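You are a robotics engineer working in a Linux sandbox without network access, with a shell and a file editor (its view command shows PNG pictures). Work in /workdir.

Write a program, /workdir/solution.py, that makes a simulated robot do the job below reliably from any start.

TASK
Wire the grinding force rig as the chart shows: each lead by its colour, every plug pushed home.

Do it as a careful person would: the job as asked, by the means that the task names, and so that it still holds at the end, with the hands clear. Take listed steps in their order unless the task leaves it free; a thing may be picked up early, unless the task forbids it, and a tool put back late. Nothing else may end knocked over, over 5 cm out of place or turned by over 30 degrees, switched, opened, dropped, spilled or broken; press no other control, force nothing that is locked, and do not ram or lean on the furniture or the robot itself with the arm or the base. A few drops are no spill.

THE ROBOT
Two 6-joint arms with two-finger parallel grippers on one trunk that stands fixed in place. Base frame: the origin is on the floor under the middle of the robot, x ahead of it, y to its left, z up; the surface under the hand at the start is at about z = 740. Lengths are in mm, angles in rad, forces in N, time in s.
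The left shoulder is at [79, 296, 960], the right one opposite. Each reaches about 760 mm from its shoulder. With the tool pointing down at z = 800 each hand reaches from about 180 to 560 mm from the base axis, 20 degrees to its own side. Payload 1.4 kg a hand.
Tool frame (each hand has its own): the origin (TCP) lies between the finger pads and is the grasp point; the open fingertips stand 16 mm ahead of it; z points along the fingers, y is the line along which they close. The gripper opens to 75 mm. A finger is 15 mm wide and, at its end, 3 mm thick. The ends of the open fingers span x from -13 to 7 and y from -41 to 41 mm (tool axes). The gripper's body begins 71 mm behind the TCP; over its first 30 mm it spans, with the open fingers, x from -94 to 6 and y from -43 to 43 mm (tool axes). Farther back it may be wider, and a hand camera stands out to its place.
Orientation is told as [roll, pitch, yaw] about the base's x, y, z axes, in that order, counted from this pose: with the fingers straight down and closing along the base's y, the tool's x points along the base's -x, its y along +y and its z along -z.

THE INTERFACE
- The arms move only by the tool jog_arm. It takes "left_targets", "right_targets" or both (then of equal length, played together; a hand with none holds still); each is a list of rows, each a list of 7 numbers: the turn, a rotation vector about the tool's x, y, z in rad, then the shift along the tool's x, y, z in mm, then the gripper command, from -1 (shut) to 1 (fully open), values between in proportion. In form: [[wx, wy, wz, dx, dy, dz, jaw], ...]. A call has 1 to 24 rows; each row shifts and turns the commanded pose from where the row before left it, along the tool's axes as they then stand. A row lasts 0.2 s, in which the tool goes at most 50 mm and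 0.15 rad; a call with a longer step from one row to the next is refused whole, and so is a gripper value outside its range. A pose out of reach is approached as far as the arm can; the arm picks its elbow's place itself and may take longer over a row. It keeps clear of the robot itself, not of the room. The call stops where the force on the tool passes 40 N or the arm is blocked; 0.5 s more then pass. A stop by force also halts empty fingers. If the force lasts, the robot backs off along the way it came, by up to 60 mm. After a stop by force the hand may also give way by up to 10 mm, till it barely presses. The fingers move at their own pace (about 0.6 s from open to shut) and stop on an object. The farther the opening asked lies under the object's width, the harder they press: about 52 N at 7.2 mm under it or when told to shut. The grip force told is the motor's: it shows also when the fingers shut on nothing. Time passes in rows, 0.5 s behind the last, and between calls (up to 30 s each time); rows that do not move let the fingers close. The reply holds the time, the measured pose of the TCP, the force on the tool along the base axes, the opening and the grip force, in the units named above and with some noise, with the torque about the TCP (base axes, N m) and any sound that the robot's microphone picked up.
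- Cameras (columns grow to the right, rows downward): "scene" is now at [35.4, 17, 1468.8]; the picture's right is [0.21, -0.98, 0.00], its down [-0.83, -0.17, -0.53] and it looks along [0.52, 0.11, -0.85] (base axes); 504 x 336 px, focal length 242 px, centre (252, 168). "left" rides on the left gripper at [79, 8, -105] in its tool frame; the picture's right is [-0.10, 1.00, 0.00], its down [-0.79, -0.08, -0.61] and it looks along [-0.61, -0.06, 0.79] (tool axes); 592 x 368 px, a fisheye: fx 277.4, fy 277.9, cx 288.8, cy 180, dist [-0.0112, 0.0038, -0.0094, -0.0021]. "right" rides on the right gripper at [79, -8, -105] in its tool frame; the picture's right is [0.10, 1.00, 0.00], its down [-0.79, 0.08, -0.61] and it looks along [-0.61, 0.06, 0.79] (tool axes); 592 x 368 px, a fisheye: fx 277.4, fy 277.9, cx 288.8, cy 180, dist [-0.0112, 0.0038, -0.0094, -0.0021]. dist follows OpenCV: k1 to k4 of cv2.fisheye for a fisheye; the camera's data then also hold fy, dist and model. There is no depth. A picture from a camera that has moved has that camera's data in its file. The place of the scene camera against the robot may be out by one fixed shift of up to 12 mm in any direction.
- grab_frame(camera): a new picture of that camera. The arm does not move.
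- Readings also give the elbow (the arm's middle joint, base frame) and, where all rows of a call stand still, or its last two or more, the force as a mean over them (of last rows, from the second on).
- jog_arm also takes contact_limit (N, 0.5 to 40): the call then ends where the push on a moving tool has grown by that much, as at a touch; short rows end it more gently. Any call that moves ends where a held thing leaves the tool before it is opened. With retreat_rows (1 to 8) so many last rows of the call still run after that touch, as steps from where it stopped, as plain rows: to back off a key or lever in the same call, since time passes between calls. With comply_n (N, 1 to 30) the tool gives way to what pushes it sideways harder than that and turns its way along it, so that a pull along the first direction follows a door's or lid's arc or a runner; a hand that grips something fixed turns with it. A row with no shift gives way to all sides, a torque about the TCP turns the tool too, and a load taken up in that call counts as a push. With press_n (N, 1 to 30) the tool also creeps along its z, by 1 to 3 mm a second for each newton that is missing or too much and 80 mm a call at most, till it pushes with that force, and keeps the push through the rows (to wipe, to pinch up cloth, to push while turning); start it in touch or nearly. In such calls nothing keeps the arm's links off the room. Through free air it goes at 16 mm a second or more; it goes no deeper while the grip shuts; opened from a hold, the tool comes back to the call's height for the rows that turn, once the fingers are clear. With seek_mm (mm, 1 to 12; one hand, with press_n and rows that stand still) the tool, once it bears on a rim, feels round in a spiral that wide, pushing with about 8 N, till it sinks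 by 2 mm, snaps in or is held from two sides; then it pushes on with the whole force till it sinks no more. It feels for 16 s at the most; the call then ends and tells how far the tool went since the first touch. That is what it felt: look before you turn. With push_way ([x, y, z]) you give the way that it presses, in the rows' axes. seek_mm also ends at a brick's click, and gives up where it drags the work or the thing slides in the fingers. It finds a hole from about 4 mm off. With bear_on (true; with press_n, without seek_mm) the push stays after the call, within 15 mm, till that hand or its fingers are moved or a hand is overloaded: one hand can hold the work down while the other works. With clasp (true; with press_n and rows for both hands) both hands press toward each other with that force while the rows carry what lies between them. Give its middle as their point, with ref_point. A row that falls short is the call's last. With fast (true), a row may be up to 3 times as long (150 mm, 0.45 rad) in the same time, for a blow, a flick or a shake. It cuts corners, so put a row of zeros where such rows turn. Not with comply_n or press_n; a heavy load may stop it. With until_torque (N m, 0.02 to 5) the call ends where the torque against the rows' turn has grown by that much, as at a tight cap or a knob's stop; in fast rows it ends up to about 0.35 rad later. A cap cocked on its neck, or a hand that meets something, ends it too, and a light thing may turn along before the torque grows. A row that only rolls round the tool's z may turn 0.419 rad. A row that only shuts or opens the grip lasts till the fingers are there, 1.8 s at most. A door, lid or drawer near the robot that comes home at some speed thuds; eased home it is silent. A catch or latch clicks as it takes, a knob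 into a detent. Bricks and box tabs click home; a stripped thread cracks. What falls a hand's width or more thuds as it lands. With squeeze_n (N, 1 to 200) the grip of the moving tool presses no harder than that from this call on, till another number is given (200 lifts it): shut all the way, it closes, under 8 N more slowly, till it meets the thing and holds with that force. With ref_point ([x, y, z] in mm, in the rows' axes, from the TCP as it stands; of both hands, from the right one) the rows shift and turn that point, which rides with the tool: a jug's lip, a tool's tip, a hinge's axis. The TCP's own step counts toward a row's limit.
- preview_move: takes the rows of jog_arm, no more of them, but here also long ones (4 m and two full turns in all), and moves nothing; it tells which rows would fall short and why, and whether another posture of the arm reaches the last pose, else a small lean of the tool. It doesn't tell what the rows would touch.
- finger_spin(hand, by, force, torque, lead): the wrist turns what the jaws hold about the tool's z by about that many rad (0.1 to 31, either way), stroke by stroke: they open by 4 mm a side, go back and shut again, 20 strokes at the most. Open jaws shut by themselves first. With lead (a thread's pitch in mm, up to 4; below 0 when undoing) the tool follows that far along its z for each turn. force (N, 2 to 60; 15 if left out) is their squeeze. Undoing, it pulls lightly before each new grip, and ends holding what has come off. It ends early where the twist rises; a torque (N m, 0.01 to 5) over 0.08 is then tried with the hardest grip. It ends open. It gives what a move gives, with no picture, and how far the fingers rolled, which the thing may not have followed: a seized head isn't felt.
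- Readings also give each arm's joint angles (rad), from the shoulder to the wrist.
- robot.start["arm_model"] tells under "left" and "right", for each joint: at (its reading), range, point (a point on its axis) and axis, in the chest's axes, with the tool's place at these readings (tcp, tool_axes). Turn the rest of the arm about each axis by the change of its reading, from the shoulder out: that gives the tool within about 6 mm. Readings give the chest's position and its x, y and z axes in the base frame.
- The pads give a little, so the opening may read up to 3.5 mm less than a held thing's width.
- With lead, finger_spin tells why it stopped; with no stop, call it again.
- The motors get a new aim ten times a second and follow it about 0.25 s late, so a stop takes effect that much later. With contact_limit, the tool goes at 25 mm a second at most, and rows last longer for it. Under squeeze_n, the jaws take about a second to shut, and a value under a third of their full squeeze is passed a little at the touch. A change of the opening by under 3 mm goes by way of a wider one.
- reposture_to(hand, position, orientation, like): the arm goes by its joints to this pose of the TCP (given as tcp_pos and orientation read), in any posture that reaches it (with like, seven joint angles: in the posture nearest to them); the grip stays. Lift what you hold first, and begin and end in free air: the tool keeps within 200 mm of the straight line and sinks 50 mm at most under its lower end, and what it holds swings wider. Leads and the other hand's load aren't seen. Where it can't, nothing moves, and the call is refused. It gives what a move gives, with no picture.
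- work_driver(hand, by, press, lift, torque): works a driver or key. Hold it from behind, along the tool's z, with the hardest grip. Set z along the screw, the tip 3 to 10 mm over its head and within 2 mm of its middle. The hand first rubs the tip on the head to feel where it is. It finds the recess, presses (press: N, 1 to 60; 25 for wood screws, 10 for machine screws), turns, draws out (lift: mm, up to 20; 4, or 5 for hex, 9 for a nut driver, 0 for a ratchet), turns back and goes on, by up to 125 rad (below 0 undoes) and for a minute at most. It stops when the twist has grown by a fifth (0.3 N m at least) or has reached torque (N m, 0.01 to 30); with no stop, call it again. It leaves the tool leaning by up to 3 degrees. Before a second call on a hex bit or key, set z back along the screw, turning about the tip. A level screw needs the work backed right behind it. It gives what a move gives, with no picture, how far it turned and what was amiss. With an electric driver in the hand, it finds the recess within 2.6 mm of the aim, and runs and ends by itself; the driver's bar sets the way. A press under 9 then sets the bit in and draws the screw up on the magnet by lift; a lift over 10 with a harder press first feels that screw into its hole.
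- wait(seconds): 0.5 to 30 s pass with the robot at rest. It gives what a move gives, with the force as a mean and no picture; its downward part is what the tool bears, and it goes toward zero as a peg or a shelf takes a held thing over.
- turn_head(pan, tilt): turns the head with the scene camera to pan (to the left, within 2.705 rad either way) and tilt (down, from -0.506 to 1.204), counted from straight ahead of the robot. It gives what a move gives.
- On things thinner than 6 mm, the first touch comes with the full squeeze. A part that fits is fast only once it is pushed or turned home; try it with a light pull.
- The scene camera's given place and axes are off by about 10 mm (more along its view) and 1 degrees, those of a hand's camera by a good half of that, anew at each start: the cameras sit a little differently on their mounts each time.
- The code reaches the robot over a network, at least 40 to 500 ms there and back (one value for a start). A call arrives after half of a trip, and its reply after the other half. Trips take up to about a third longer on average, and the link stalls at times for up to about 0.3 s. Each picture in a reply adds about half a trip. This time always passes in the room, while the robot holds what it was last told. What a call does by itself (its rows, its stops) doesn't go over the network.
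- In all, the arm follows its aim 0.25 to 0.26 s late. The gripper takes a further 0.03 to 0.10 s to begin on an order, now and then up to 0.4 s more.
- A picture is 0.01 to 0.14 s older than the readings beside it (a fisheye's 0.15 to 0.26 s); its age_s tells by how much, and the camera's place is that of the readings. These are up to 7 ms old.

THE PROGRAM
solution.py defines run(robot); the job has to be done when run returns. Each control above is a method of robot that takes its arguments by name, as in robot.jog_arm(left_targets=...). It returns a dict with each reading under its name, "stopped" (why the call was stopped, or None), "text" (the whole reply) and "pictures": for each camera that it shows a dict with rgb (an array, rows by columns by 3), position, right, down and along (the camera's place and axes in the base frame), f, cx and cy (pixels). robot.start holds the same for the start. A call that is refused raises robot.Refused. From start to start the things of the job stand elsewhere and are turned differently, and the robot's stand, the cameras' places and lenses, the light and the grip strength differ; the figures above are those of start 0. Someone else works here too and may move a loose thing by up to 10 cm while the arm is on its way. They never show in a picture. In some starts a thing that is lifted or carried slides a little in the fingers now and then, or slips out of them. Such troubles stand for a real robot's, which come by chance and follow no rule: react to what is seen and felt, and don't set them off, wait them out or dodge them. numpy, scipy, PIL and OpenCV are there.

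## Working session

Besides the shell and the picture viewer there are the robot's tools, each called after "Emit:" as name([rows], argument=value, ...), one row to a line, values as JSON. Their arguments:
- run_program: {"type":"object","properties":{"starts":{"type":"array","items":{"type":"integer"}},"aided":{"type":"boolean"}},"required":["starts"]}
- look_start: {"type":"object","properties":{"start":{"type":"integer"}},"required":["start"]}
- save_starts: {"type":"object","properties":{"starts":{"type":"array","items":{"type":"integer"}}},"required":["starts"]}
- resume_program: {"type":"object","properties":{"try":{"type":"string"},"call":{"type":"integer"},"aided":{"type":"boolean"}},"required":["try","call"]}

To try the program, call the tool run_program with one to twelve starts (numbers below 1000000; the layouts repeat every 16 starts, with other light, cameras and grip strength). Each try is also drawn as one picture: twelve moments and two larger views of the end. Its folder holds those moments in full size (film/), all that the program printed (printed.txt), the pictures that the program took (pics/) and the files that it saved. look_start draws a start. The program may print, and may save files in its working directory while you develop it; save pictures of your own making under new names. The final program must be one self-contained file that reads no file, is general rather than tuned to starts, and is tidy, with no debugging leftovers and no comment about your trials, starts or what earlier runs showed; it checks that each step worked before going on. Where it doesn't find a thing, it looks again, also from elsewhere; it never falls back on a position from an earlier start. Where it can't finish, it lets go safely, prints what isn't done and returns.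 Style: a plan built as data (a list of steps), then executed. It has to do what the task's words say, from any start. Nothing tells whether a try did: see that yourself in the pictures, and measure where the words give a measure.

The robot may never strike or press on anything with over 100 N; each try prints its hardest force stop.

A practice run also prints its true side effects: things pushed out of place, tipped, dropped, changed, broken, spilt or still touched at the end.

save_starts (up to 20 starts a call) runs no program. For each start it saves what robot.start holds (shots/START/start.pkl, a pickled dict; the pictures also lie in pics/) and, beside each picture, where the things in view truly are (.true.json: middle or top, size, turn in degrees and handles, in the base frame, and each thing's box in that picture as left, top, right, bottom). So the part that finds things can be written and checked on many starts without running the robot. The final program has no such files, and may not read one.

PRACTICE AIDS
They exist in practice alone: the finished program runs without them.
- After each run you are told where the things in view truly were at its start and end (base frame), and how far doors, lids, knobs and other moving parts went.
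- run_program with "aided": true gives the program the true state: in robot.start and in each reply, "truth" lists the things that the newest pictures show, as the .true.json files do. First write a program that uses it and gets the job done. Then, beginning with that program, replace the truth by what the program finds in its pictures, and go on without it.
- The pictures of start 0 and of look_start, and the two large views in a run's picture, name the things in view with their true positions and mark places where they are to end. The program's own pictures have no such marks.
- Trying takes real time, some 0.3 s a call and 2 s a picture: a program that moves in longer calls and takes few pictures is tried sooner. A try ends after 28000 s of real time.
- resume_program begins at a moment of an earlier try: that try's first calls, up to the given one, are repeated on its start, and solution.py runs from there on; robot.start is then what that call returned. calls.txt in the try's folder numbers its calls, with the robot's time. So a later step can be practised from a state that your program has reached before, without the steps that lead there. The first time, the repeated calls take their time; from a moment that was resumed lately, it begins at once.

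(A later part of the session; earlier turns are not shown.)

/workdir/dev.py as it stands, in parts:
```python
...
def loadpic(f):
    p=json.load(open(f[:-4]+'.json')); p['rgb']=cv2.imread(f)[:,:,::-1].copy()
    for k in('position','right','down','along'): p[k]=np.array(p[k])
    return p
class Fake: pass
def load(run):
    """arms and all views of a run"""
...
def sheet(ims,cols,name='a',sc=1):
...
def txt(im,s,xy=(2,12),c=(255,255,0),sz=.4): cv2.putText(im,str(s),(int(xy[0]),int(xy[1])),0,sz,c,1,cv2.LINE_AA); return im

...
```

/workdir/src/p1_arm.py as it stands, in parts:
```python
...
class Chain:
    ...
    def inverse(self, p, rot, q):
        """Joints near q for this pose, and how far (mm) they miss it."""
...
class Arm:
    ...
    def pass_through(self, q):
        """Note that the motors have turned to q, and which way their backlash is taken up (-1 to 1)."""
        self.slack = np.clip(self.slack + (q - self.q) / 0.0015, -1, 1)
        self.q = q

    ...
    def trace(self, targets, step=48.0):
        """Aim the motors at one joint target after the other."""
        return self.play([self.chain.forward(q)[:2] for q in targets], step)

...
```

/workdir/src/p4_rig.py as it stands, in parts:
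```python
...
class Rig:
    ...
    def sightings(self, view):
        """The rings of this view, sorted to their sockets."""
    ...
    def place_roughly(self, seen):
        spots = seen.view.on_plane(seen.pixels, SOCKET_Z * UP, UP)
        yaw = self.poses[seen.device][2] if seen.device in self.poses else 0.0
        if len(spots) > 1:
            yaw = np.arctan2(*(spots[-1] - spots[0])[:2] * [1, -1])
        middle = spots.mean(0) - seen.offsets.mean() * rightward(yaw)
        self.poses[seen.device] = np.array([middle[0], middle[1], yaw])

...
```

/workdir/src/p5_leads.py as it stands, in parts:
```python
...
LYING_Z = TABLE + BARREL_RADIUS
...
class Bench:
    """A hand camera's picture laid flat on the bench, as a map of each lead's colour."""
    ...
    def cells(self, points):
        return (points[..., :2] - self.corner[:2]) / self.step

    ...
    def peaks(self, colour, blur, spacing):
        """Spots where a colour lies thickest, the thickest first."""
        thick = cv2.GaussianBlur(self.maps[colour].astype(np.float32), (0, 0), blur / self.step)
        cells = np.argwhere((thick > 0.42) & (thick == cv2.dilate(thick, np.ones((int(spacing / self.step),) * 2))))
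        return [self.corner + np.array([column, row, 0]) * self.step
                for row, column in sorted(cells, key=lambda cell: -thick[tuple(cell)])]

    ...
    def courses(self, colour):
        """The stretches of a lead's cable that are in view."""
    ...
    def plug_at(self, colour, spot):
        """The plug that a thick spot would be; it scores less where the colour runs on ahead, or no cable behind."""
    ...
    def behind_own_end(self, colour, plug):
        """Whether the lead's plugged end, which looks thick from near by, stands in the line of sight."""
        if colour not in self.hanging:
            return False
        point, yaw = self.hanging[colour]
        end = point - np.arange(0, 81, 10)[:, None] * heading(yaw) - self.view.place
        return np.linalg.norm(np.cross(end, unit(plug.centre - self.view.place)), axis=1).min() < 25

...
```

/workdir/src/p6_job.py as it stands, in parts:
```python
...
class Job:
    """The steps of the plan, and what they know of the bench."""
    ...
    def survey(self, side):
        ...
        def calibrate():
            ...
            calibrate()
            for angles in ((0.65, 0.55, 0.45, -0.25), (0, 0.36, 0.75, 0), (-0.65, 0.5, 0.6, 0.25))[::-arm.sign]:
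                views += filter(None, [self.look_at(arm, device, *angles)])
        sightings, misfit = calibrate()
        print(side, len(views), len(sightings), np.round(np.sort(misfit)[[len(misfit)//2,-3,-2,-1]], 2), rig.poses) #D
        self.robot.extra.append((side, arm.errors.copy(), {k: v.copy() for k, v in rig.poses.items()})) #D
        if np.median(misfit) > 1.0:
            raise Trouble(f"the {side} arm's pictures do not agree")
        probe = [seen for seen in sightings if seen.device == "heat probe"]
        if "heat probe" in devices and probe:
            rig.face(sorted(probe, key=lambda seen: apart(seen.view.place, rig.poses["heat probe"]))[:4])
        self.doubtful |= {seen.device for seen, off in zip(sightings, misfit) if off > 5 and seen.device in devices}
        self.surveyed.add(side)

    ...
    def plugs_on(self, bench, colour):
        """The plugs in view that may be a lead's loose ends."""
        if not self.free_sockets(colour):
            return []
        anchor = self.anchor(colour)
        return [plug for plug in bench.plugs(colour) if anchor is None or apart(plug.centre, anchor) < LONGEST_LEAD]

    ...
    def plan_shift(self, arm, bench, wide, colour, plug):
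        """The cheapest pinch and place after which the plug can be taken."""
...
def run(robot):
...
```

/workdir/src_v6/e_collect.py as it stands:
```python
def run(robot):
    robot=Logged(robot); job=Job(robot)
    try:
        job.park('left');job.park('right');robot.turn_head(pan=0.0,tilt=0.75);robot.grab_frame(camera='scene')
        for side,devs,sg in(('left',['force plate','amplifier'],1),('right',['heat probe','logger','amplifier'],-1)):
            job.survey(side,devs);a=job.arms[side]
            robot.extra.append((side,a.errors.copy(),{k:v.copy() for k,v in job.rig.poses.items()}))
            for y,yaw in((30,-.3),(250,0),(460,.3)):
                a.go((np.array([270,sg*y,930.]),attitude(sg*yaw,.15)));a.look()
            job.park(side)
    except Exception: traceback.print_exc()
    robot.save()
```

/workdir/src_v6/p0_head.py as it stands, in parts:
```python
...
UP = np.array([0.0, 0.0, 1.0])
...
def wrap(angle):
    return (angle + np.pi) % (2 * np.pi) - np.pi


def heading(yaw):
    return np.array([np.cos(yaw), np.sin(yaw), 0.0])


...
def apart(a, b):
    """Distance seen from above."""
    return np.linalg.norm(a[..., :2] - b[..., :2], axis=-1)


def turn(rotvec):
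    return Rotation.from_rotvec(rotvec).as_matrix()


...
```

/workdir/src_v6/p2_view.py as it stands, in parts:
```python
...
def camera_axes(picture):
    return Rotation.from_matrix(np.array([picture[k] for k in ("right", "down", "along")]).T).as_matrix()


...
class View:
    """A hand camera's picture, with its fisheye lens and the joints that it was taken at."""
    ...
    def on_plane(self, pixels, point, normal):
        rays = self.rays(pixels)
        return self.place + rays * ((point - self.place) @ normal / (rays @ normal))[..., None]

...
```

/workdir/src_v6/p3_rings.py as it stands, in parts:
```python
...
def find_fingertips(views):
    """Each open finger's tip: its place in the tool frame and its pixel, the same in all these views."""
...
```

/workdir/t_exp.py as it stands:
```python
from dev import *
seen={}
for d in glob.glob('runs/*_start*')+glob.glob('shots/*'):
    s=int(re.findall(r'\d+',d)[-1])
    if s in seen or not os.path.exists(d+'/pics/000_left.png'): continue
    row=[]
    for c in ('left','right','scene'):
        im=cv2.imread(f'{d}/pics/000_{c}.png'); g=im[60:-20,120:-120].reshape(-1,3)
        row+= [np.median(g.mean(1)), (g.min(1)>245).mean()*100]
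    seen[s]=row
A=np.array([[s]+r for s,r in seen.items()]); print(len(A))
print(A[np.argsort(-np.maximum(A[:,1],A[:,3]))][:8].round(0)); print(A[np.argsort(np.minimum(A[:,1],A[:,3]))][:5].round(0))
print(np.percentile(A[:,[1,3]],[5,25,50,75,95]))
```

Emit:
save_starts(starts=[5020,5021,5022,5023,5024,5025,5026,5027,5028,5029,5030,5031,5032,5033,5034,5035,5036,5037,5038,5039])

```text
shots/5020: start.pkl, pics/000_scene.true.json, pics/000_right.true.json, pics/000_left.true.json
shots/5021: start.pkl, pics/000_scene.true.json, pics/000_right.true.json, pics/000_left.true.json
shots/5022: start.pkl, pics/000_scene.true.json, pics/000_right.true.json, pics/000_left.true.json
shots/5023: start.pkl, pics/000_scene.true.json, pics/000_right.true.json, pics/000_left.true.json
shots/5024: start.pkl, pics/000_scene.true.json, pics/000_right.true.json, pics/000_left.true.json
shots/5025: start.pkl, pics/000_scene.true.json, pics/000_right.true.json, pics/000_left.true.json
shots/5026: start.pkl, pics/000_scene.true.json, pics/000_right.true.json, pics/000_left.true.json
shots/5027: start.pkl, pics/000_scene.true.json, pics/000_right.true.json, pics/000_left.true.json
shots/5028: start.pkl, pics/000_scene.true.json, pics/000_right.true.json, pics/000_left.true.json
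shots/5029: start.pkl, pics/000_scene.true.json, pics/000_right.true.json, pics/000_left.true.json
shots/5030: start.pkl, pics/000_scene.true.json, pics/000_right.true.json, pics/000_left.true.json
shots/5031: start.pkl, pics/000_scene.true.json, pics/000_right.true.json, pics/000_left.true.json
shots/5032: start.pkl, pics/000_scene.true.json, pics/000_right.true.json, pics/000_left.true.json
shots/5033: start.pkl, pics/000_scene.true.json, pics/000_right.true.json, pics/000_left.true.json
shots/5034: start.pkl, pics/000_scene.true.json, pics/000_right.true.json, pics/000_left.true.json
shots/5035: start.pkl, pics/000_scene.true.json, pics/000_right.true.json, pics/000_left.true.json
shots/5036: start.pkl, pics/000_scene.true.json, pics/000_right.true.json, pics/000_left.true.json
shots/5037: start.pkl, pics/000_scene.true.json, pics/000_right.true.json, pics/000_left.true.json
shots/5038: start.pkl, pics/000_scene.true.json, pics/000_right.true.json, pics/000_left.true.json
shots/5039: start.pkl, pics/000_scene.true.json, pics/000_right.true.json, pics/000_left.true.json
```

Emit:
save_starts(starts=[90,5041,5042,5043,5044,5045,5046,5047,5048,5049,5050,5051,5052,5053,5054,5055,5056,5057,5058,5059])

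```text
shots/90: start.pkl, pics/000_scene.true.json, pics/000_right.true.json, pics/000_left.true.json
shots/5041: start.pkl, pics/000_scene.true.json, pics/000_right.true.json, pics/000_left.true.json
shots/5042: start.pkl, pics/000_scene.true.json, pics/000_right.true.json, pics/000_left.true.json
shots/5043: start.pkl, pics/000_scene.true.json, pics/000_right.true.json, pics/000_left.true.json
shots/5044: start.pkl, pics/000_scene.true.json, pics/000_right.true.json, pics/000_left.true.json
shots/5045: start.pkl, pics/000_scene.true.json, pics/000_right.true.json, pics/000_left.true.json
shots/5046: start.pkl, pics/000_scene.true.json, pics/000_right.true.json, pics/000_left.true.json
shots/5047: start.pkl, pics/000_scene.true.json, pics/000_right.true.json, pics/000_left.true.json
shots/5048: start.pkl, pics/000_scene.true.json, pics/000_right.true.json, pics/000_left.true.json
shots/5049: start.pkl, pics/000_scene.true.json, pics/000_right.true.json, pics/000_left.true.json
shots/5050: start.pkl, pics/000_scene.true.json, pics/000_right.true.json, pics/000_left.true.json
shots/5051: start.pkl, pics/000_scene.true.json, pics/000_right.true.json, pics/000_left.true.json
shots/5052: start.pkl, pics/000_scene.true.json, pics/000_right.true.json, pics/000_left.true.json
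shots/5053: start.pkl, pics/000_scene.true.json, pics/000_right.true.json, pics/000_left.true.json
shots/5054: start.pkl, pics/000_scene.true.json, pics/000_right.true.json, pics/000_left.true.json
shots/5055: start.pkl, pics/000_scene.true.json, pics/000_right.true.json, pics/000_left.true.json
shots/5056: start.pkl, pics/000_scene.true.json, pics/000_right.true.json, pics/000_left.true.json
shots/5057: start.pkl, pics/000_scene.true.json, pics/000_right.true.json, pics/000_left.true.json
shots/5058: start.pkl, pics/000_scene.true.json, pics/000_right.true.json, pics/000_left.true.json
shots/5059: start.pkl, pics/000_scene.true.json, pics/000_right.true.json, pics/000_left.true.json
```

```bash
cd /workdir; python3 t_exp.py; python3 -c "
import cv2,numpy as np
for c in ('left','right'):
    im=cv2.imread(f'shots/90/pics/000_{c}.png'); print(c,np.median(im[60:-20,120:-120]))"
```

```text
151
[[  90.  254.   66.   84.    0.   68.    0.]
 [  46.  113.    0.  151.    0.  103.    0.]
 [  42.  108.    0.  151.    3.   98.    4.]
 [   7.  114.    0.  145.    0.   96.    2.]
 [   5.  121.    0.  138.    0.  104.    3.]
 [   1.  132.    0.  137.    0.   98.    0.]
 [5049.  109.    0.  137.    0.  109.    1.]
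 [  56.  122.    0.  134.    3.  113.    4.]]
[[  17.   51.    0.   62.    0.   55.    0.]
 [  24.   55.    0.   61.    0.   68.    0.]
 [  94.   83.    0.   58.    0.   66.    0.]
 [   6.   58.    0.   60.    0.   68.    0.]
 [5020.   97.    0.   58.    0.   84.    4.]]
[ 63.68  83.67  96.67 109.58 126.97]
left 254.0
right 80.0
```

```bash
cd /workdir; python3 - <<'E'
from dev import *
d='runs/059_start86/pics/'
fs=sorted(glob.glob(d+'*right.png'),key=lambda f:int(os.path.basename(f).split('_')[0]))
print(len(fs),[int(os.path.basename(f).split('_')[0]) for f in fs])
E
```

```text
237 [0, 32, 35, 38, 40, 43, 45, 48, 50, 54, 56, 59, 62, 64, 67, 69, 160, 163, 173, 178, 182, 200, 202, 204, 227, 229, 240, 244, 249, 265, 267, 269, 271, 274, 276, 278, 280, 282, 298, 302, 307, 323, 325, 327, 329, 342, 344, 346, 363, 365, 382, 384, 401, 403, 405, 408, 410, 412, 414, 416, 418, 420, 422, 424, 426, 428, 431, 433, 435, 437, 439, 441, 443, 445, 447, 449, 451, 454, 456, 458, 460, 462, 464, 466, 468, 470, 472, 474, 476, 479, 481, 483, 485, 665, 667, 669, 671, 673, 675, 677, 679, 681, 683, 685, 687, 689, 691, 693, 695, 697, 700, 702, 704, 706, 708, 710, 712, 714, 716, 718, 720, 722, 724, 726, 728, 730, 732, 734, 736, 739, 741, 743, 745, 747, 749, 751, 753, 755, 757, 759, 761, 763, 765, 767, 769, 771, 773, 775, 778, 780, 782, 784, 786, 788, 790, 792, 794, 796, 798, 800, 802, 804, 806, 815, 817, 819, 821, 823, 825, 827, 829, 831, 833, 835, 837, 839, 841, 843, 845, 847, 849, 851, 853, 855, 858, 860, 862, 864, 866, 868, 870, 872, 874, 876, 878, 880, 882, 884, 886, 888, 890, 892, 894, 896, 898, 900, 903, 905, 907, 909, 911, 913, 915, 917, 919, 921, 923, 925, 927, 929, 931, 933, 935, 937, 939, 941, 943, 945, 947, 950, 952, 954, 956, 958, 960, 968, 970]
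```

```bash
cd /workdir; python3 - <<'E'
from dev import *
d='runs/059_start86/pics/'
sheet([txt(np.ascontiguousarray(cv2.imread(f'{d}{n:03d}_right.png')[::-1,::-1,::-1]),n) for n in (323,325,327,329,342,346,363,365,384,401,403,405)],3,sc=.9)
E
```

```text
(no output)
```

View /workdir/v/a.png

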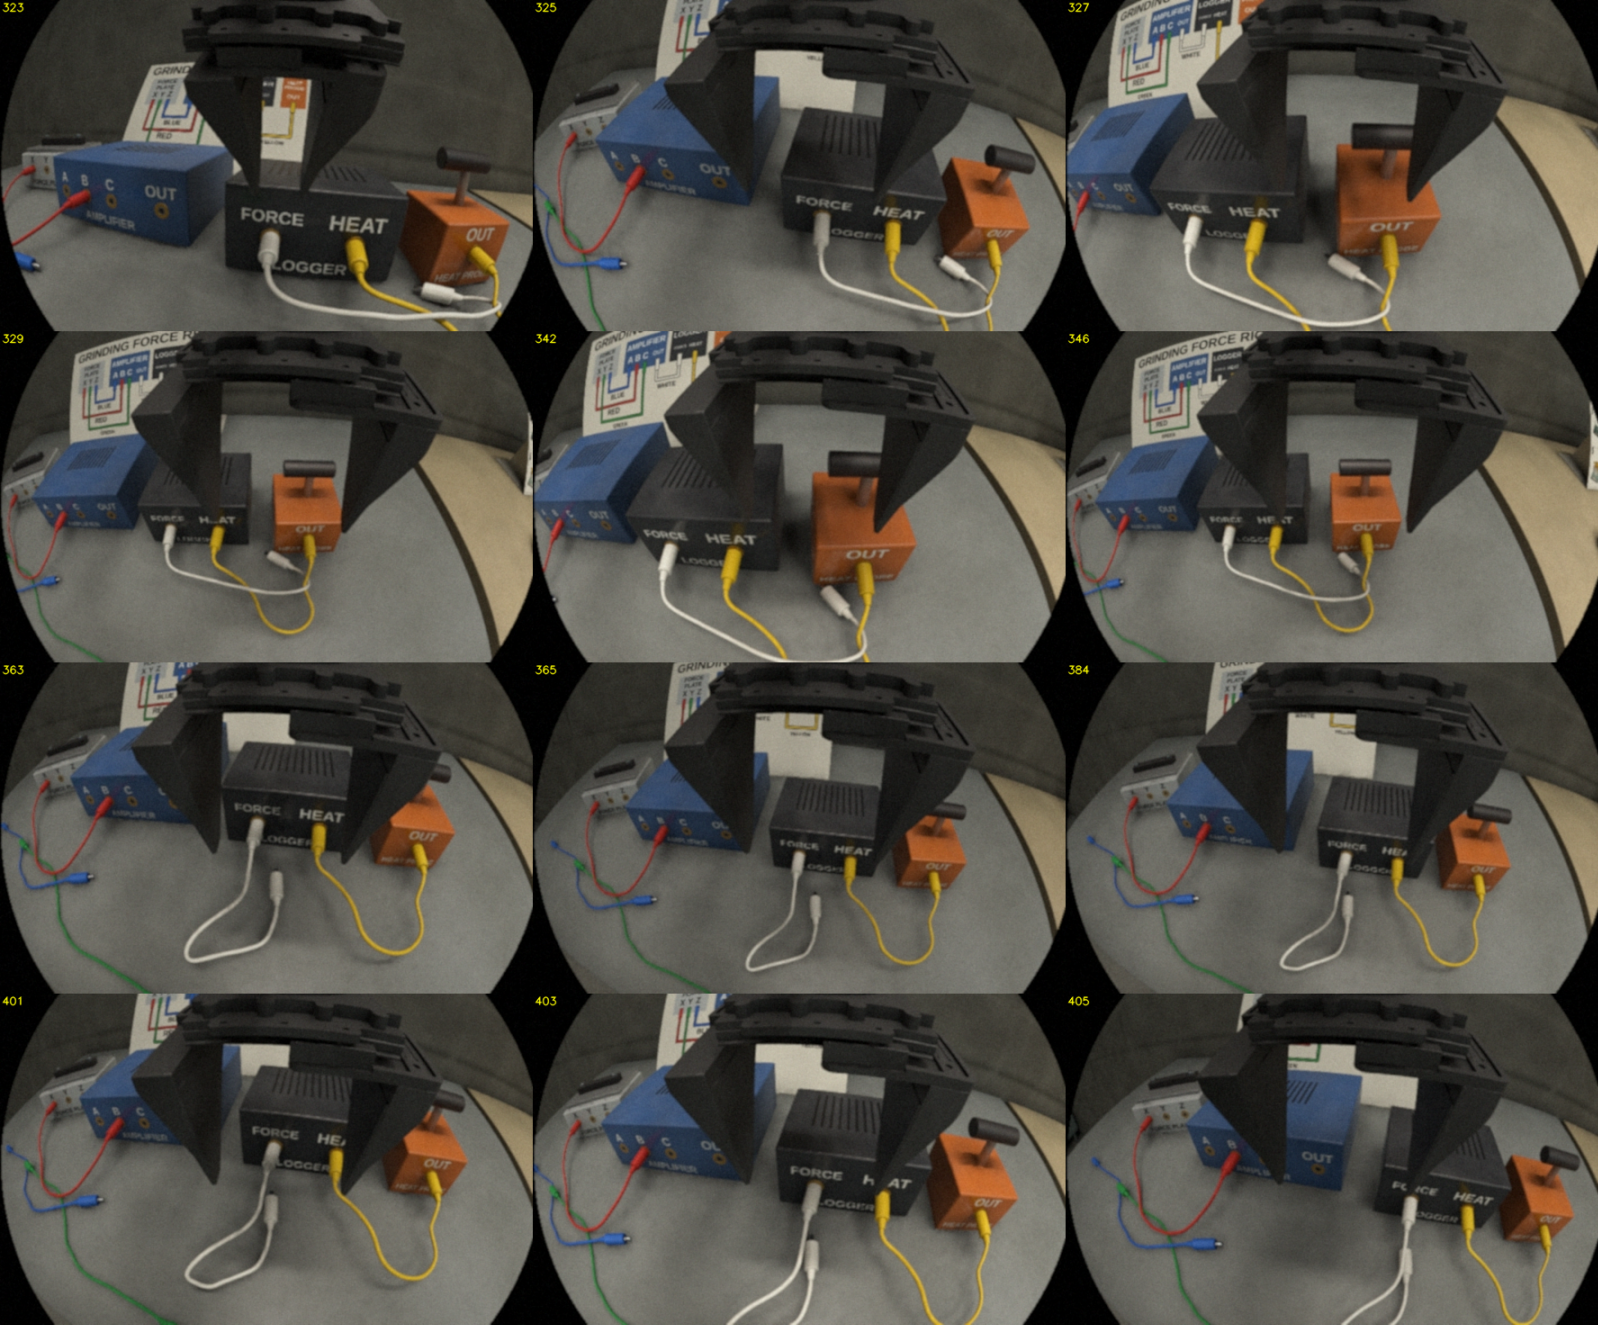

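```bash
cd /workdir; cat >> dev.py <<'E'
def replay(run,side,survey):
    """a Job with one arm calibrated on these survey pictures of a tidy run; returns job and a picture loader"""
    d=f'/workdir/runs/{run}'
    st=pickle.load(open('/workdir/shots/0/start.pkl','rb'))
    s=int(run.split('start')[1])
    if os.path.exists(f'/workdir/shots/{s}/start.pkl'): st=pickle.load(open(f'/workdir/shots/{s}/start.pkl','rb'))
    rb=Fake(); rb.start=st; rb.n=0; rb.log=[]; rb.extra=[]; rb.out=sys.stdout; job=Job(rb); arm=job.arms[side]; rig=job.rig
    def pic(n):
        p=loadpic(f'{d}/pics/{n:03d}_{side}.png'); rot=camera_axes(p)@arm.mount[1].T
        arm.pass_through(arm.chain.inverse(p['position']-rot@arm.mount[0],rot,arm.chain.home)[0]); return View(p,arm,arm.q,arm.slack)
    views=[pic(n) for n in survey]
    for v in views:
        for x in rig.sightings(v):
            if x.device not in rig.poses: rig.place_roughly(x)
    for _ in range(2):
        S=[x for v in views for x in rig.sightings(v) if x.device in rig.poses]
        m=rig.calibrate(arm,S,find_fingertips(views),sorted({x.device for x in S}))
    return job,pic
E
cat > t_86.py <<'E'
from dev import *
job,pic=replay('059_start86','right',(32,35,38,40,43,45,48,50,54,56,59)); rig=job.rig; print(rig.poses)
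rig.plugged={('logger','FORCE'):'white',('logger','HEAT'):'yellow',('heat probe','OUT'):'yellow',('amplifier','B'):'red'}
ims=[]
for n in (363,382,401,403,405,408,410,412,414,416):
    v=pic(n); spot=v.on_plane(np.array([290.,120]),LYING_Z*UP,UP); b=Bench(v,rig,np.array([350,-200,746.]),200.,1.2)
    c=[b.plug_at('white',s) for s in b.peaks('white',5.5,25)[:6]]
    print(n,v.place,[(p.centre[:2].round().tolist(),round(np.degrees(p.yaw)),round(float(p.score),2),bool(b.behind_own_end('white',p))) for p in c if p.score>.2])
    im=np.clip(b.rgb*1.3,0,255).astype(np.uint8); im[~b.seen]//=2; im[b.maps['white']>.5]=(0,255,255)
    for co in b.courses('white'):
        for p in b.cells(co): cv2.circle(im,tuple(p.round().astype(int)),1,(255,0,0),-1)
    ims.append(txt(np.ascontiguousarray(im.transpose(1,0,2)[::-1,::-1]),n))
sheet(ims,5)
E
python3 t_86.py
```

```text
{'logger': array([ 441.62, -240.22,   -0.01]), 'heat probe': array([ 443.13, -400.07,    0.  ]), 'amplifier': array([462.36, -14.34,   0.06])}
363 [ 249.82 -255.11  973.84] [([390.0, -241.0], 9, 0.8, False)]
382 [ 249.15 -243.38  968.91] [([389.0, -224.0], 7, 0.8, True)]
401 [ 246.88 -240.92  969.81] [([387.0, -218.0], 8, 0.66, True)]
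403 [ 291.58 -223.76  976.12] [([388.0, -217.0], 7, 0.6, True)]
405 [ 275.3  -165.98 1000.34] [([389.0, -218.0], 5, 0.68, True)]
408 [ 272.47 -341.12  997.46] [([388.0, -215.0], 8, 0.8, False)]
410 [ 288.84 -220.34  977.93] [([388.0, -218.0], 7, 0.57, True)]
412 [ 273.36 -168.04  998.  ] [([389.0, -218.0], 6, 0.69, True)]
414 [ 292.85 -218.93  977.9 ] [([386.0, -217.0], 7, 0.55, True)]
416 [ 275.79 -165.04  998.47] [([389.0, -218.0], 6, 0.68, True)]
```

View /workdir/v/a.png

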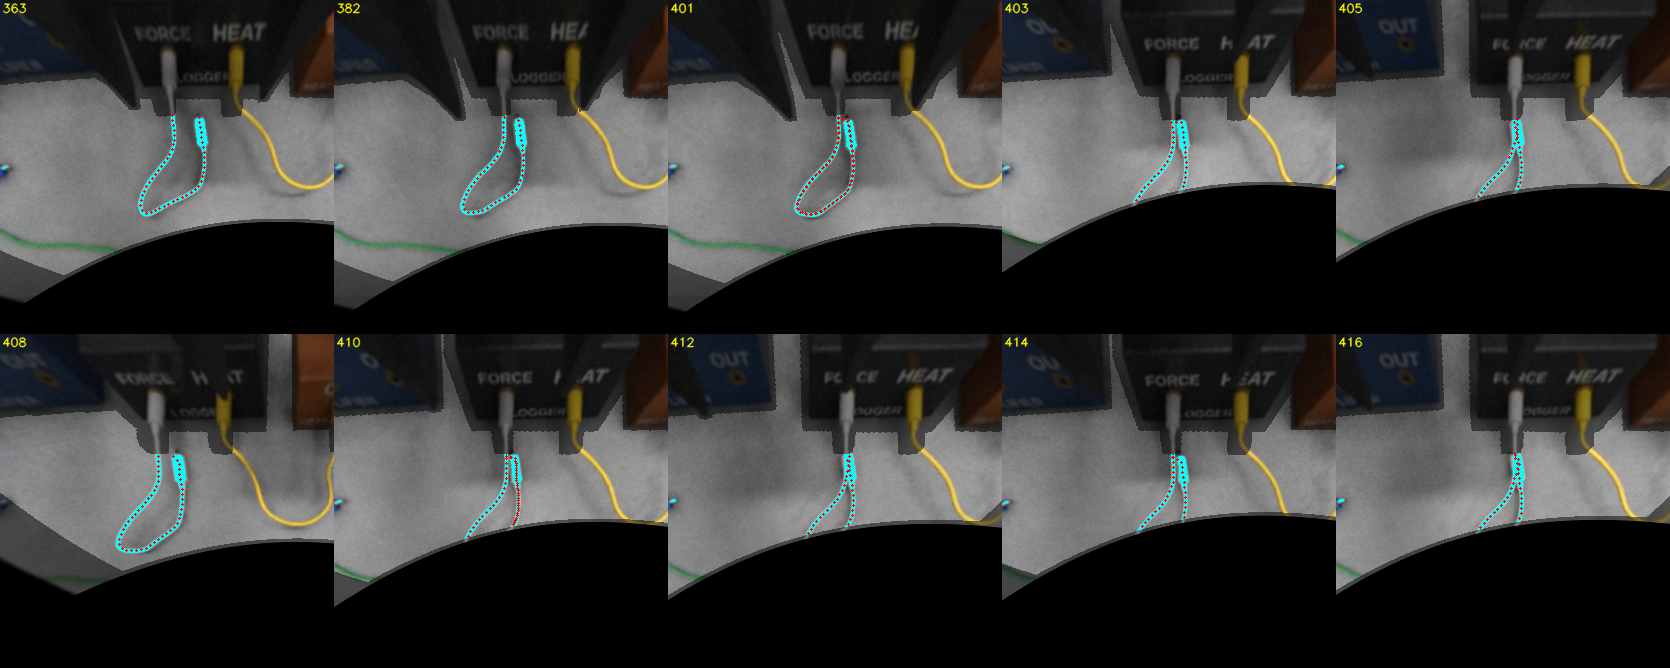

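```bash
cd /workdir; cat > t_86b.py <<'E'
from dev import *
job,pic=replay('059_start86','right',(32,35,38,40,43,45,48,50,54,56,59)); rig=job.rig; arm=job.arms['right']
rig.plugged={('logger','FORCE'):'white',('logger','HEAT'):'yellow',('heat probe','OUT'):'yellow',('amplifier','B'):'red'}
job.lengths['white']=289
ims=[]
for n,m,g in ((327,329,(410,-370)),(344,346,(410,-370)),(363,365,(390,-241)),(382,384,(389,-224)),(408,384,(388,-216))):
    g=np.array([*g,746.]); b=Bench(pic(n),rig,g,260.,1.2); P=job.plugs_on(b,'white')
    if not P: print(n,'none'); continue
    p=P[0]; w=Bench(pic(m),rig,np.array([370,p.centre[1],746.]),260.,1.2)
    pinch,new,laid,exp=job.plan_shift(arm,b,w,'white',p); job.gripped.append((pinch.spot,pinch.grasp))
    im=np.clip(w.rgb*1.3,0,255).astype(np.uint8); im[~w.seen]//=2
    c=lambda x:tuple(w.cells(x).round().astype(int))
    cv2.arrowedLine(im,c(pinch.spot),c(new),(255,0,0),1); cv2.arrowedLine(im,c(exp.centre-20*heading(exp.yaw)),c(exp.centre+20*heading(exp.yaw)),(0,255,255),2)
    ims.append(txt(np.ascontiguousarray(im.transpose(1,0,2)[::-1,::-1][120:]),n))
sheet(ims,3)
E
python3 t_86b.py | sed 's/np.float64//g'
```

```text
   SHIFT white ((167.00822525327482), Pinch(cost=(87.25), spot=array([ 369.61, -357.51,  746.  ]), yaw=(-1.50534647984511), reach=109.0, grasp=Grasp(yaw=(1.6362461737446834), pitch=0.0, roll=0, opening=28)), array([ 289.31, -143.11,  746.  ]), Grasp(yaw=(2.0362461737446838), pitch=0.0, roll=0, opening=28), Plug(centre=array([ 338.23, -240.52,  746.  ]), yaw=(-1.1053464798451094), score=0.5, covered=False)) call 0
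   SHIFT white ((190.0254149964723), Pinch(cost=(114.25), spot=array([ 358.83, -364.52,  746.  ]), yaw=(-1.538106486675969), reach=97.0, grasp=Grasp(yaw=(1.6034861669138243), pitch=0.0, roll=0, opening=28)), array([ 304.96, -152.78,  746.  ]), Grasp(yaw=(2.0034861669138246), pitch=0.0, roll=0, opening=28), Plug(centre=array([ 345.63, -240.84,  746.  ]), yaw=(-1.1381064866759685), score=0.5, covered=False)) call 0
   SHIFT white ((56.5307249006318), Pinch(cost=(21.25), spot=array([ 314.31, -222.22,  746.  ]), yaw=(-1.0800280264958422), reach=85.0, grasp=Grasp(yaw=(2.0615646270939507), pitch=0.0, roll=0, opening=28)), array([ 304.71, -166.61,  746.  ]), Grasp(yaw=(2.0615646270939507), pitch=0.0, roll=0, opening=28), Plug(centre=array([ 344.77, -241.58,  746.  ]), yaw=(-1.0800280264958424), score=0.5, covered=False)) call 0
   SHIFT white ((57.541191816278186), Pinch(cost=(21.25), spot=array([ 312.8 , -204.21,  746.  ]), yaw=(-1.0145077110776697), reach=85.0, grasp=Grasp(yaw=(2.1270849425121234), pitch=0.0, roll=0, opening=28)), array([ 298.86, -166.43,  746.  ]), Grasp(yaw=(2.1270849425121234), pitch=0.0, roll=0, opening=28), Plug(centre=array([ 343.75, -238.62,  746.  ]), yaw=(-1.0145077110776697), score=0.5, covered=False)) call 0
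   SHIFT white ((62.494369889253726), Pinch(cost=(19.25), spot=array([ 338.06, -217.34,  746.  ]), yaw=(-0.1635895340185021), reach=49.0, grasp=Grasp(yaw=(-0.1635895340185023), pitch=0.35, roll=0, opening=28)), array([ 313.74, -190.1 ,  746.  ]), Grasp(yaw=(-0.9635895340185021), pitch=0.35, roll=0, opening=28), Plug(centre=array([ 341.7 , -230.34,  746.  ]), yaw=(-0.9635895340185021), score=0.5, covered=False)) call 0
```

View /workdir/v/a.png

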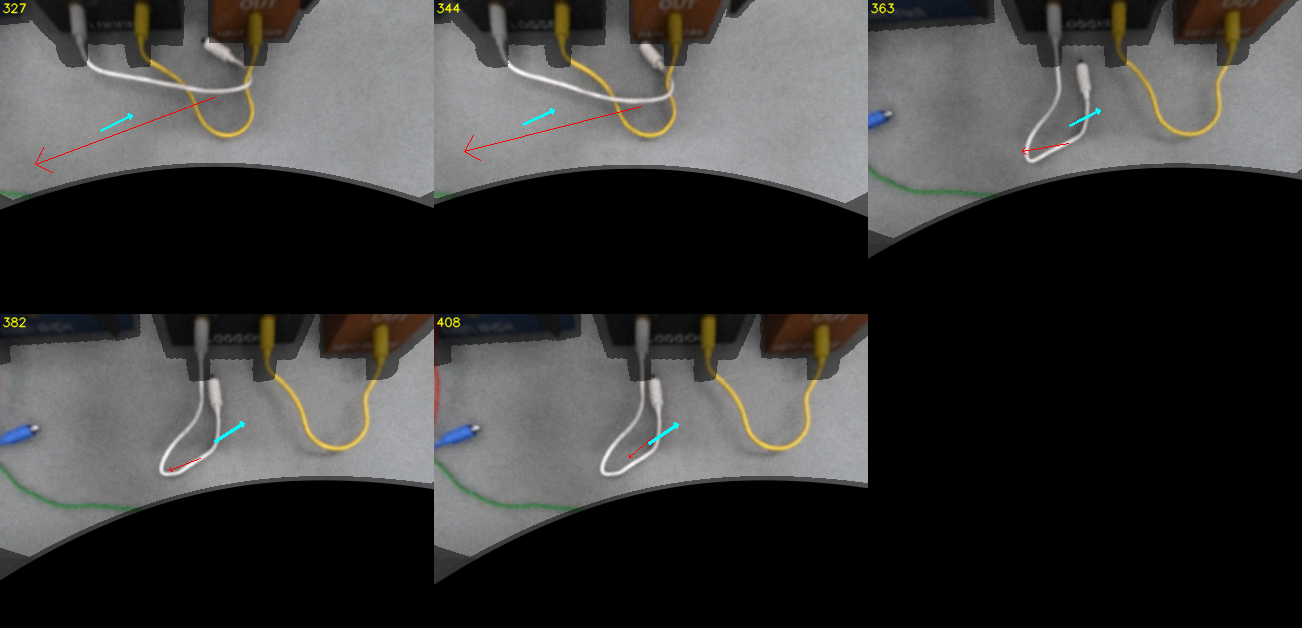

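```bash
cd /workdir; cat > t_shs.py <<'E'
from dev import *
array=np.array
R=[]
for f in sorted(glob.glob('runs/0[3-5]*/trace.txt')):
    s=int(f.split('start')[1].split('/')[0])
    if s%16==4 and '057' not in f: continue
    L=[l for l in open(f) if re.match(r"(red|green|blue|white|yellow) \(|   SHIFT|connect|   near",l)]
    def pl(l):
        m=re.match(r"(\w+) \(.*\) \[(.*)\] (-?\d+)",l); return m and (m[1],np.array(m[2].split(),float),np.radians(int(m[3])))
    for i,l in enumerate(L):
        if not l.startswith('   SHIFT'): continue
        try: w=eval(re.match(r"   SHIFT \w+ (.*) call",l)[1])
        except Exception as e: continue
        if len(w)!=5: continue
        _,pinch,new,laid,exp=w; col=l.split()[1]
        prev=[pl(x) for x in L[max(0,i-2):i] if pl(x) and pl(x)[0]==col]
        nxt=[]
        for x in L[i+1:i+3]:
            if pl(x) and pl(x)[0]==col: nxt.append(pl(x))
            else: break
        if not prev or not nxt: continue
        p=min(prev,key=lambda p:abs(apart(p[1],pinch.spot)-pinch.reach)); n=min(nxt,key=lambda p:apart(p[1],exp.centre))
        spin=laid.yaw-pinch.grasp.yaw; rigid=new+turn(spin*UP)@(p[1]-pinch.spot)
        bend=apart(pinch.spot+pinch.reach*heading(pinch.yaw),p[1]); after=L[i+1+len(nxt)][:8] if i+1+len(nxt)<len(L) else ''
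        R.append((f[5:-10],col,pinch.reach,bend,apart(new,pinch.spot),spin,apart(n[1],exp.centre),apart(n[1],rigid),wrap(n[2]-exp.yaw),after.strip()))
for r in sorted(R,key=lambda r:(r[2],r[3])):
    if r[2]>0: print('%-12s %-6s reach %3d bend %3d move %3d spin %5.1f  err %3d rigid %3d yawerr %5.2f %s'%r)
z=[r for r in R if r[2]==0]; print(len(z),np.percentile([r[6] for r in z],[50,90,100]),sum(r[-1]=='near' for r in z))
E
python3 t_shs.py
```

```text
032_start39  blue   reach  49 bend   0 move  59 spin   0.0  err   3 rigid   3 yawerr  0.05 near
032_start39  green  reach  49 bend   1 move  53 spin  -0.4  err   7 rigid   8 yawerr  0.28 near
057_start57  red    reach  49 bend   1 move  96 spin   0.0  err  12 rigid  10 yawerr -0.26 near
035_start55  blue   reach  49 bend   1 move  37 spin  -0.4  err   4 rigid   4 yawerr  0.15 near
035_start54  white  reach  49 bend   2 move  60 spin   0.4  err   2 rigid   4 yawerr -0.31 near
035_start32  white  reach  49 bend   2 move 100 spin   0.8  err   6 rigid   4 yawerr -0.33 near
032_start30  red    reach  49 bend   3 move  64 spin  -0.4  err  15 rigid  16 yawerr  0.22 near
057_start46  red    reach  49 bend   3 move  62 spin   0.0  err  16 rigid  17 yawerr  0.31 near
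035_start45  blue   reach  49 bend   3 move  48 spin   0.0  err  10 rigid   7 yawerr -0.20 near
057_start53  green  reach  49 bend   3 move  55 spin   0.0  err   8 rigid   7 yawerr -0.12 near
057_start60  red    reach  49 bend   3 move 112 spin   0.0  err   6 rigid   5 yawerr -0.20 SHIFT
057_start57  green  reach  49 bend   4 move  45 spin   0.0  err   5 rigid   7 yawerr  0.07 near
035_start37  green  reach  49 bend   4 move  44 spin   0.0  err   3 rigid   7 yawerr -0.10 near
057_start48  white  reach  49 bend   6 move  72 spin   0.8  err  17 rigid  11 yawerr -0.49 near
035_start41  red    reach  49 bend   6 move  69 spin  -0.4  err  15 rigid  21 yawerr  0.28 SHIFT
035_start41  white  reach  49 bend   6 move  55 spin   0.0  err  12 rigid   6 yawerr -0.07 near
035_start45  yellow reach  49 bend   7 move  79 spin  -0.4  err  65 rigid  70 yawerr  0.21 near
057_start77  yellow reach  49 bend   7 move  79 spin  -0.4  err  63 rigid  68 yawerr  0.21 near
057_start49  yellow reach  49 bend   8 move  42 spin   0.0  err  28 rigid  29 yawerr -0.12 near
032_start38  yellow reach  49 bend   8 move  48 spin   0.0  err  16 rigid  18 yawerr  0.55 near
032_start30  yellow reach  49 bend   8 move  44 spin   0.0  err  24 rigid  22 yawerr -0.49 SHIFT
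057_start48  yellow reach  49 bend   9 move  50 spin   0.0  err  38 rigid  39 yawerr -0.34 near
035_start41  blue   reach  49 bend   9 move  88 spin   0.8  err  29 rigid  38 yawerr -0.40 SHIFT
041_start61  yellow reach  49 bend   9 move  64 spin  -0.4  err  42 rigid  48 yawerr  0.20 near
035_start33  yellow reach  49 bend   9 move  41 spin   0.0  err  28 rigid  29 yawerr -0.17 near
057_start46  yellow reach  49 bend  10 move  44 spin   0.0  err  30 rigid  34 yawerr -0.27 near
032_start30  yellow reach  49 bend  10 move  47 spin   0.0  err  51 rigid  56 yawerr -0.07 near
032_start29  yellow reach  49 bend  10 move  49 spin  -0.4  err  35 rigid  40 yawerr  0.28 near
057_start48  yellow reach  49 bend  10 move  39 spin   0.0  err  41 rigid  49 yawerr  0.16 SHIFT
057_start46  white  reach  49 bend  14 move  47 spin   0.0  err  38 rigid  52 yawerr  0.12 near
032_start40  green  reach  61 bend   0 move  54 spin   0.0  err   6 rigid   7 yawerr -0.07 near
035_start41  red    reach  61 bend   0 move 101 spin   0.0  err   1 rigid   1 yawerr -0.09 SHIFT
057_start56  green  reach  61 bend   1 move  66 spin   0.0  err   8 rigid   7 yawerr  0.04 near
035_start41  green  reach  61 bend   2 move  43 spin   0.4  err   4 rigid   2 yawerr -0.15 near
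057_start46  green  reach  61 bend   3 move  58 spin  -0.4  err   4 rigid   3 yawerr  0.05 near
057_start57  blue   reach  61 bend   4 move  89 spin   0.0  err  10 rigid   7 yawerr  0.25 near
035_start35  white  reach  61 bend   9 move  27 spin   0.8  err  10 rigid  20 yawerr -0.28 near
032_start30  white  reach  61 bend  10 move  65 spin   0.4  err  79 rigid  87 yawerr  0.23 near
035_start32  yellow reach  61 bend  25 move  34 spin   0.0  err  10 rigid  19 yawerr -0.29 near
057_start48  yellow reach  61 bend  26 move  36 spin   0.0  err   7 rigid  24 yawerr -0.23 SHIFT
057_start60  red    reach  73 bend   2 move  78 spin  -0.4  err   9 rigid  10 yawerr  0.37 near
032_start34  white  reach  73 bend   4 move 118 spin   0.4  err  90 rigid  93 yawerr  0.87 near
057_start46  white  reach  73 bend  18 move  59 spin   0.4  err  24 rigid   9 yawerr -0.58 SHIFT
032_start30  green  reach  85 bend   2 move  44 spin   0.0  err  15 rigid  17 yawerr  0.09 near
035_start50  white  reach  85 bend   5 move  47 spin   0.0  err  10 rigid  12 yawerr  0.14 SHIFT
032_start30  white  reach  85 bend   5 move  77 spin   0.4  err  11 rigid  16 yawerr -0.27 SHIFT
035_start55  white  reach  85 bend   7 move 105 spin   0.4  err   3 rigid  10 yawerr -0.16 near
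035_start55  yellow reach  97 bend   3 move 128 spin   0.0  err  73 rigid  76 yawerr  0.14 near
057_start46  white  reach  97 bend   4 move  63 spin   0.4  err  34 rigid  30 yawerr -0.63 SHIFT
035_start44  red    reach  97 bend   6 move  89 spin  -0.4  err  11 rigid  17 yawerr  0.42 near
032_start29  yellow reach  97 bend  17 move  39 spin   0.4  err  24 rigid  41 yawerr -0.28 SHIFT
032_start34  green  reach  97 bend  25 move  33 spin  -0.4  err  20 rigid  38 yawerr -0.16 near
035_start50  white  reach  97 bend  26 move  93 spin   0.4  err  10 rigid  15 yawerr -0.06 SHIFT
035_start41  white  reach 109 bend  46 move  77 spin   0.8  err  11 rigid  58 yawerr -0.16 SHIFT
057_start57  white  reach 109 bend  50 move  78 spin   0.8  err  16 rigid  57 yawerr -0.18 near
032_start39  yellow reach 121 bend  51 move 141 spin   0.4  err  85 rigid  90 yawerr  0.11 near
057_start46  green  reach 145 bend  57 move  97 spin   0.0  err   3 rigid  54 yawerr  0.50 SHIFT
035_start41  red    reach 193 bend  96 move 123 spin   0.0  err   9 rigid  88 yawerr  0.33 near
55 [ 5.31 11.51 44.08] 46
```

```bash
cd /workdir; grep -v "   lag" runs/057_start77/trace.txt | grep -A32 -m1 "^blue" | sed 's/np.float64//g; s/np.int64//g' | cut -c1-330; echo; grep -v "   lag" runs/041_start61/trace.txt | grep -A14 -m1 "^blue" | sed 's/np.float64//g; s/np.int64//g' | cut -c1-330
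```

```text
blue ('amplifier', 'A') [226.01  14.38 746.  ] -93 0.72185725 call 413 pic 84
   clutter [(0), (0), (0)] 105.89881 False
      ! 414 left hand out of reach, approached as far as the arm can: row 8 (row 8: the arm would meet the robot's body; short by 8.0 mm and 0.122 rad)
connect blue: the left arm did not get to [227.  26. 794.]
blue ('amplifier', 'A') [226.67  14.77 746.  ] -92 0.728045 call 417 pic 85
   clutter [(0), (0), (0)] 106.47833 False
      ! 418 left hand out of reach, approached as far as the arm can: row 8 (row 8: the arm would meet the robot's body; short by 9.0 mm and 0.122 rad)
connect blue: the left arm did not get to [227.  27. 794.]
blue ('amplifier', 'A') [226.82  14.57 746.  ] -92 0.7261643 call 421 pic 86
   clutter [(0), (0), (0)] 106.26016 False
   SHIFT blue ((15.000000000000007), Pinch(cost=(0.0), spot=array([226.82,  14.57, 746.  ]), yaw=(-1.6004091171948525), reach=0.0, grasp=Grasp(yaw=(-1.6004091171948525), pitch=0.0, roll=0, opening=26)), array([286.82,  14.57, 746.  ]), Grasp(yaw=(-1.6004091171948525), pitch=0.0, roll=0, opening=26), Plug(centre=array([286.82,  1
      ! 424 left hand out of reach, approached as far as the arm can: row 10 (row 10: the arm would meet the robot's body; short by 13.0 mm and 0.0 rad)
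   down 0 0 7.6 4 [ 1.2 -0.8  4.7] [ -1.39   2.21 -21.78] 3.7
   width 11.8
blue ('amplifier', 'A') [286.11  14.14 746.  ] -86 0.73374957 call 439 pic 89
   clutter [(0), (0), (0)] 67.49419 False
   near 11.3 2.5 0.0 0.73620206
   down 0 0 7.2 1 [-1.1  4.6 10.6] [ -1.75  -0.24 -10.03] 1.6
   hold 0.0 0.75 2.37
   hold -0.25 0.0 1.78
   ring score 0.46
   ring [-0.   -0.01  0.61] [ 0.55 -0.59  0.  ]
   hold 0.75 0.0 1.26
   ring score 0.49
   ring [0.   0.   0.73] [0.89 0.09 0.  ]
   before [-2.69 -0.28  1.12] 11.8
   in [ 0.33 -0.49  0.85] 11.8
   push 6 [ 3.7  -1.43  2.39] 11.8
      ! 468 heard: snap
   push 8.5 [ 7.56 -1.9   3.39] 11.8
   rest [ 5.21 -0.19  1.45] 11.8
   seated blue 1.0 -2.28
blue ('force plate', 'Z') [247.43 440.5  746.  ] 55 0.7644144 call 486 pic 101

blue ('amplifier', 'A') [227.62  12.69 746.  ] -91 0.74976623 call 414 pic 84
   clutter [(0), (0), (0)] 105.38402 False
      ! 415 left hand out of reach, approached as far as the arm can: row 8 (row 8: the arm would meet the robot's body; short by 6.0 mm and 0.105 rad)
connect blue: the left arm did not get to [228.  24. 794.]
blue ('amplifier', 'A') [227.93  13.41 746.  ] -90 0.7605183 call 418 pic 85
   clutter [(0), (0), (0)] 105.26846 False
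      ! 419 left hand out of reach, approached as far as the arm can: row 7 (row 7: the arm would meet the robot's body; short by 7.0 mm and 0.105 rad)
connect blue: the left arm did not get to [228.  25. 794.]
blue ('amplifier', 'A') [228.83  13.89 746.  ] -92 0.74768937 call 422 pic 86
   clutter [(0), (0), (0)] 105.845924 False
   SHIFT blue ((15.000000000000007), Pinch(cost=(0.0), spot=array([228.83,  13.89, 746.  ]), yaw=(-1.609798003258335), reach=0.0, grasp=Grasp(yaw=(-1.609798003258335), pitch=0.0, roll=0, opening=26)), array([288.83,  13.89, 746.  ]), Grasp(yaw=(-1.609798003258335), pitch=0.0, roll=0, opening=26), Plug(centre=array([288.83,  13.8
      ! 425 left hand out of reach, approached as far as the arm can: row 10 (row 10: the arm would meet the robot's body; short by 13.0 mm and 0.0 rad)
   down 0 0 6.1 -2.5 [-1.2  1.6 11.4] [ -1.32   1.65 -32.6 ] 0.4
   width 11.9
blue ('amplifier', 'A') [291.29  11.08 746.  ] -86 0.7371523 call 441 pic 89
```

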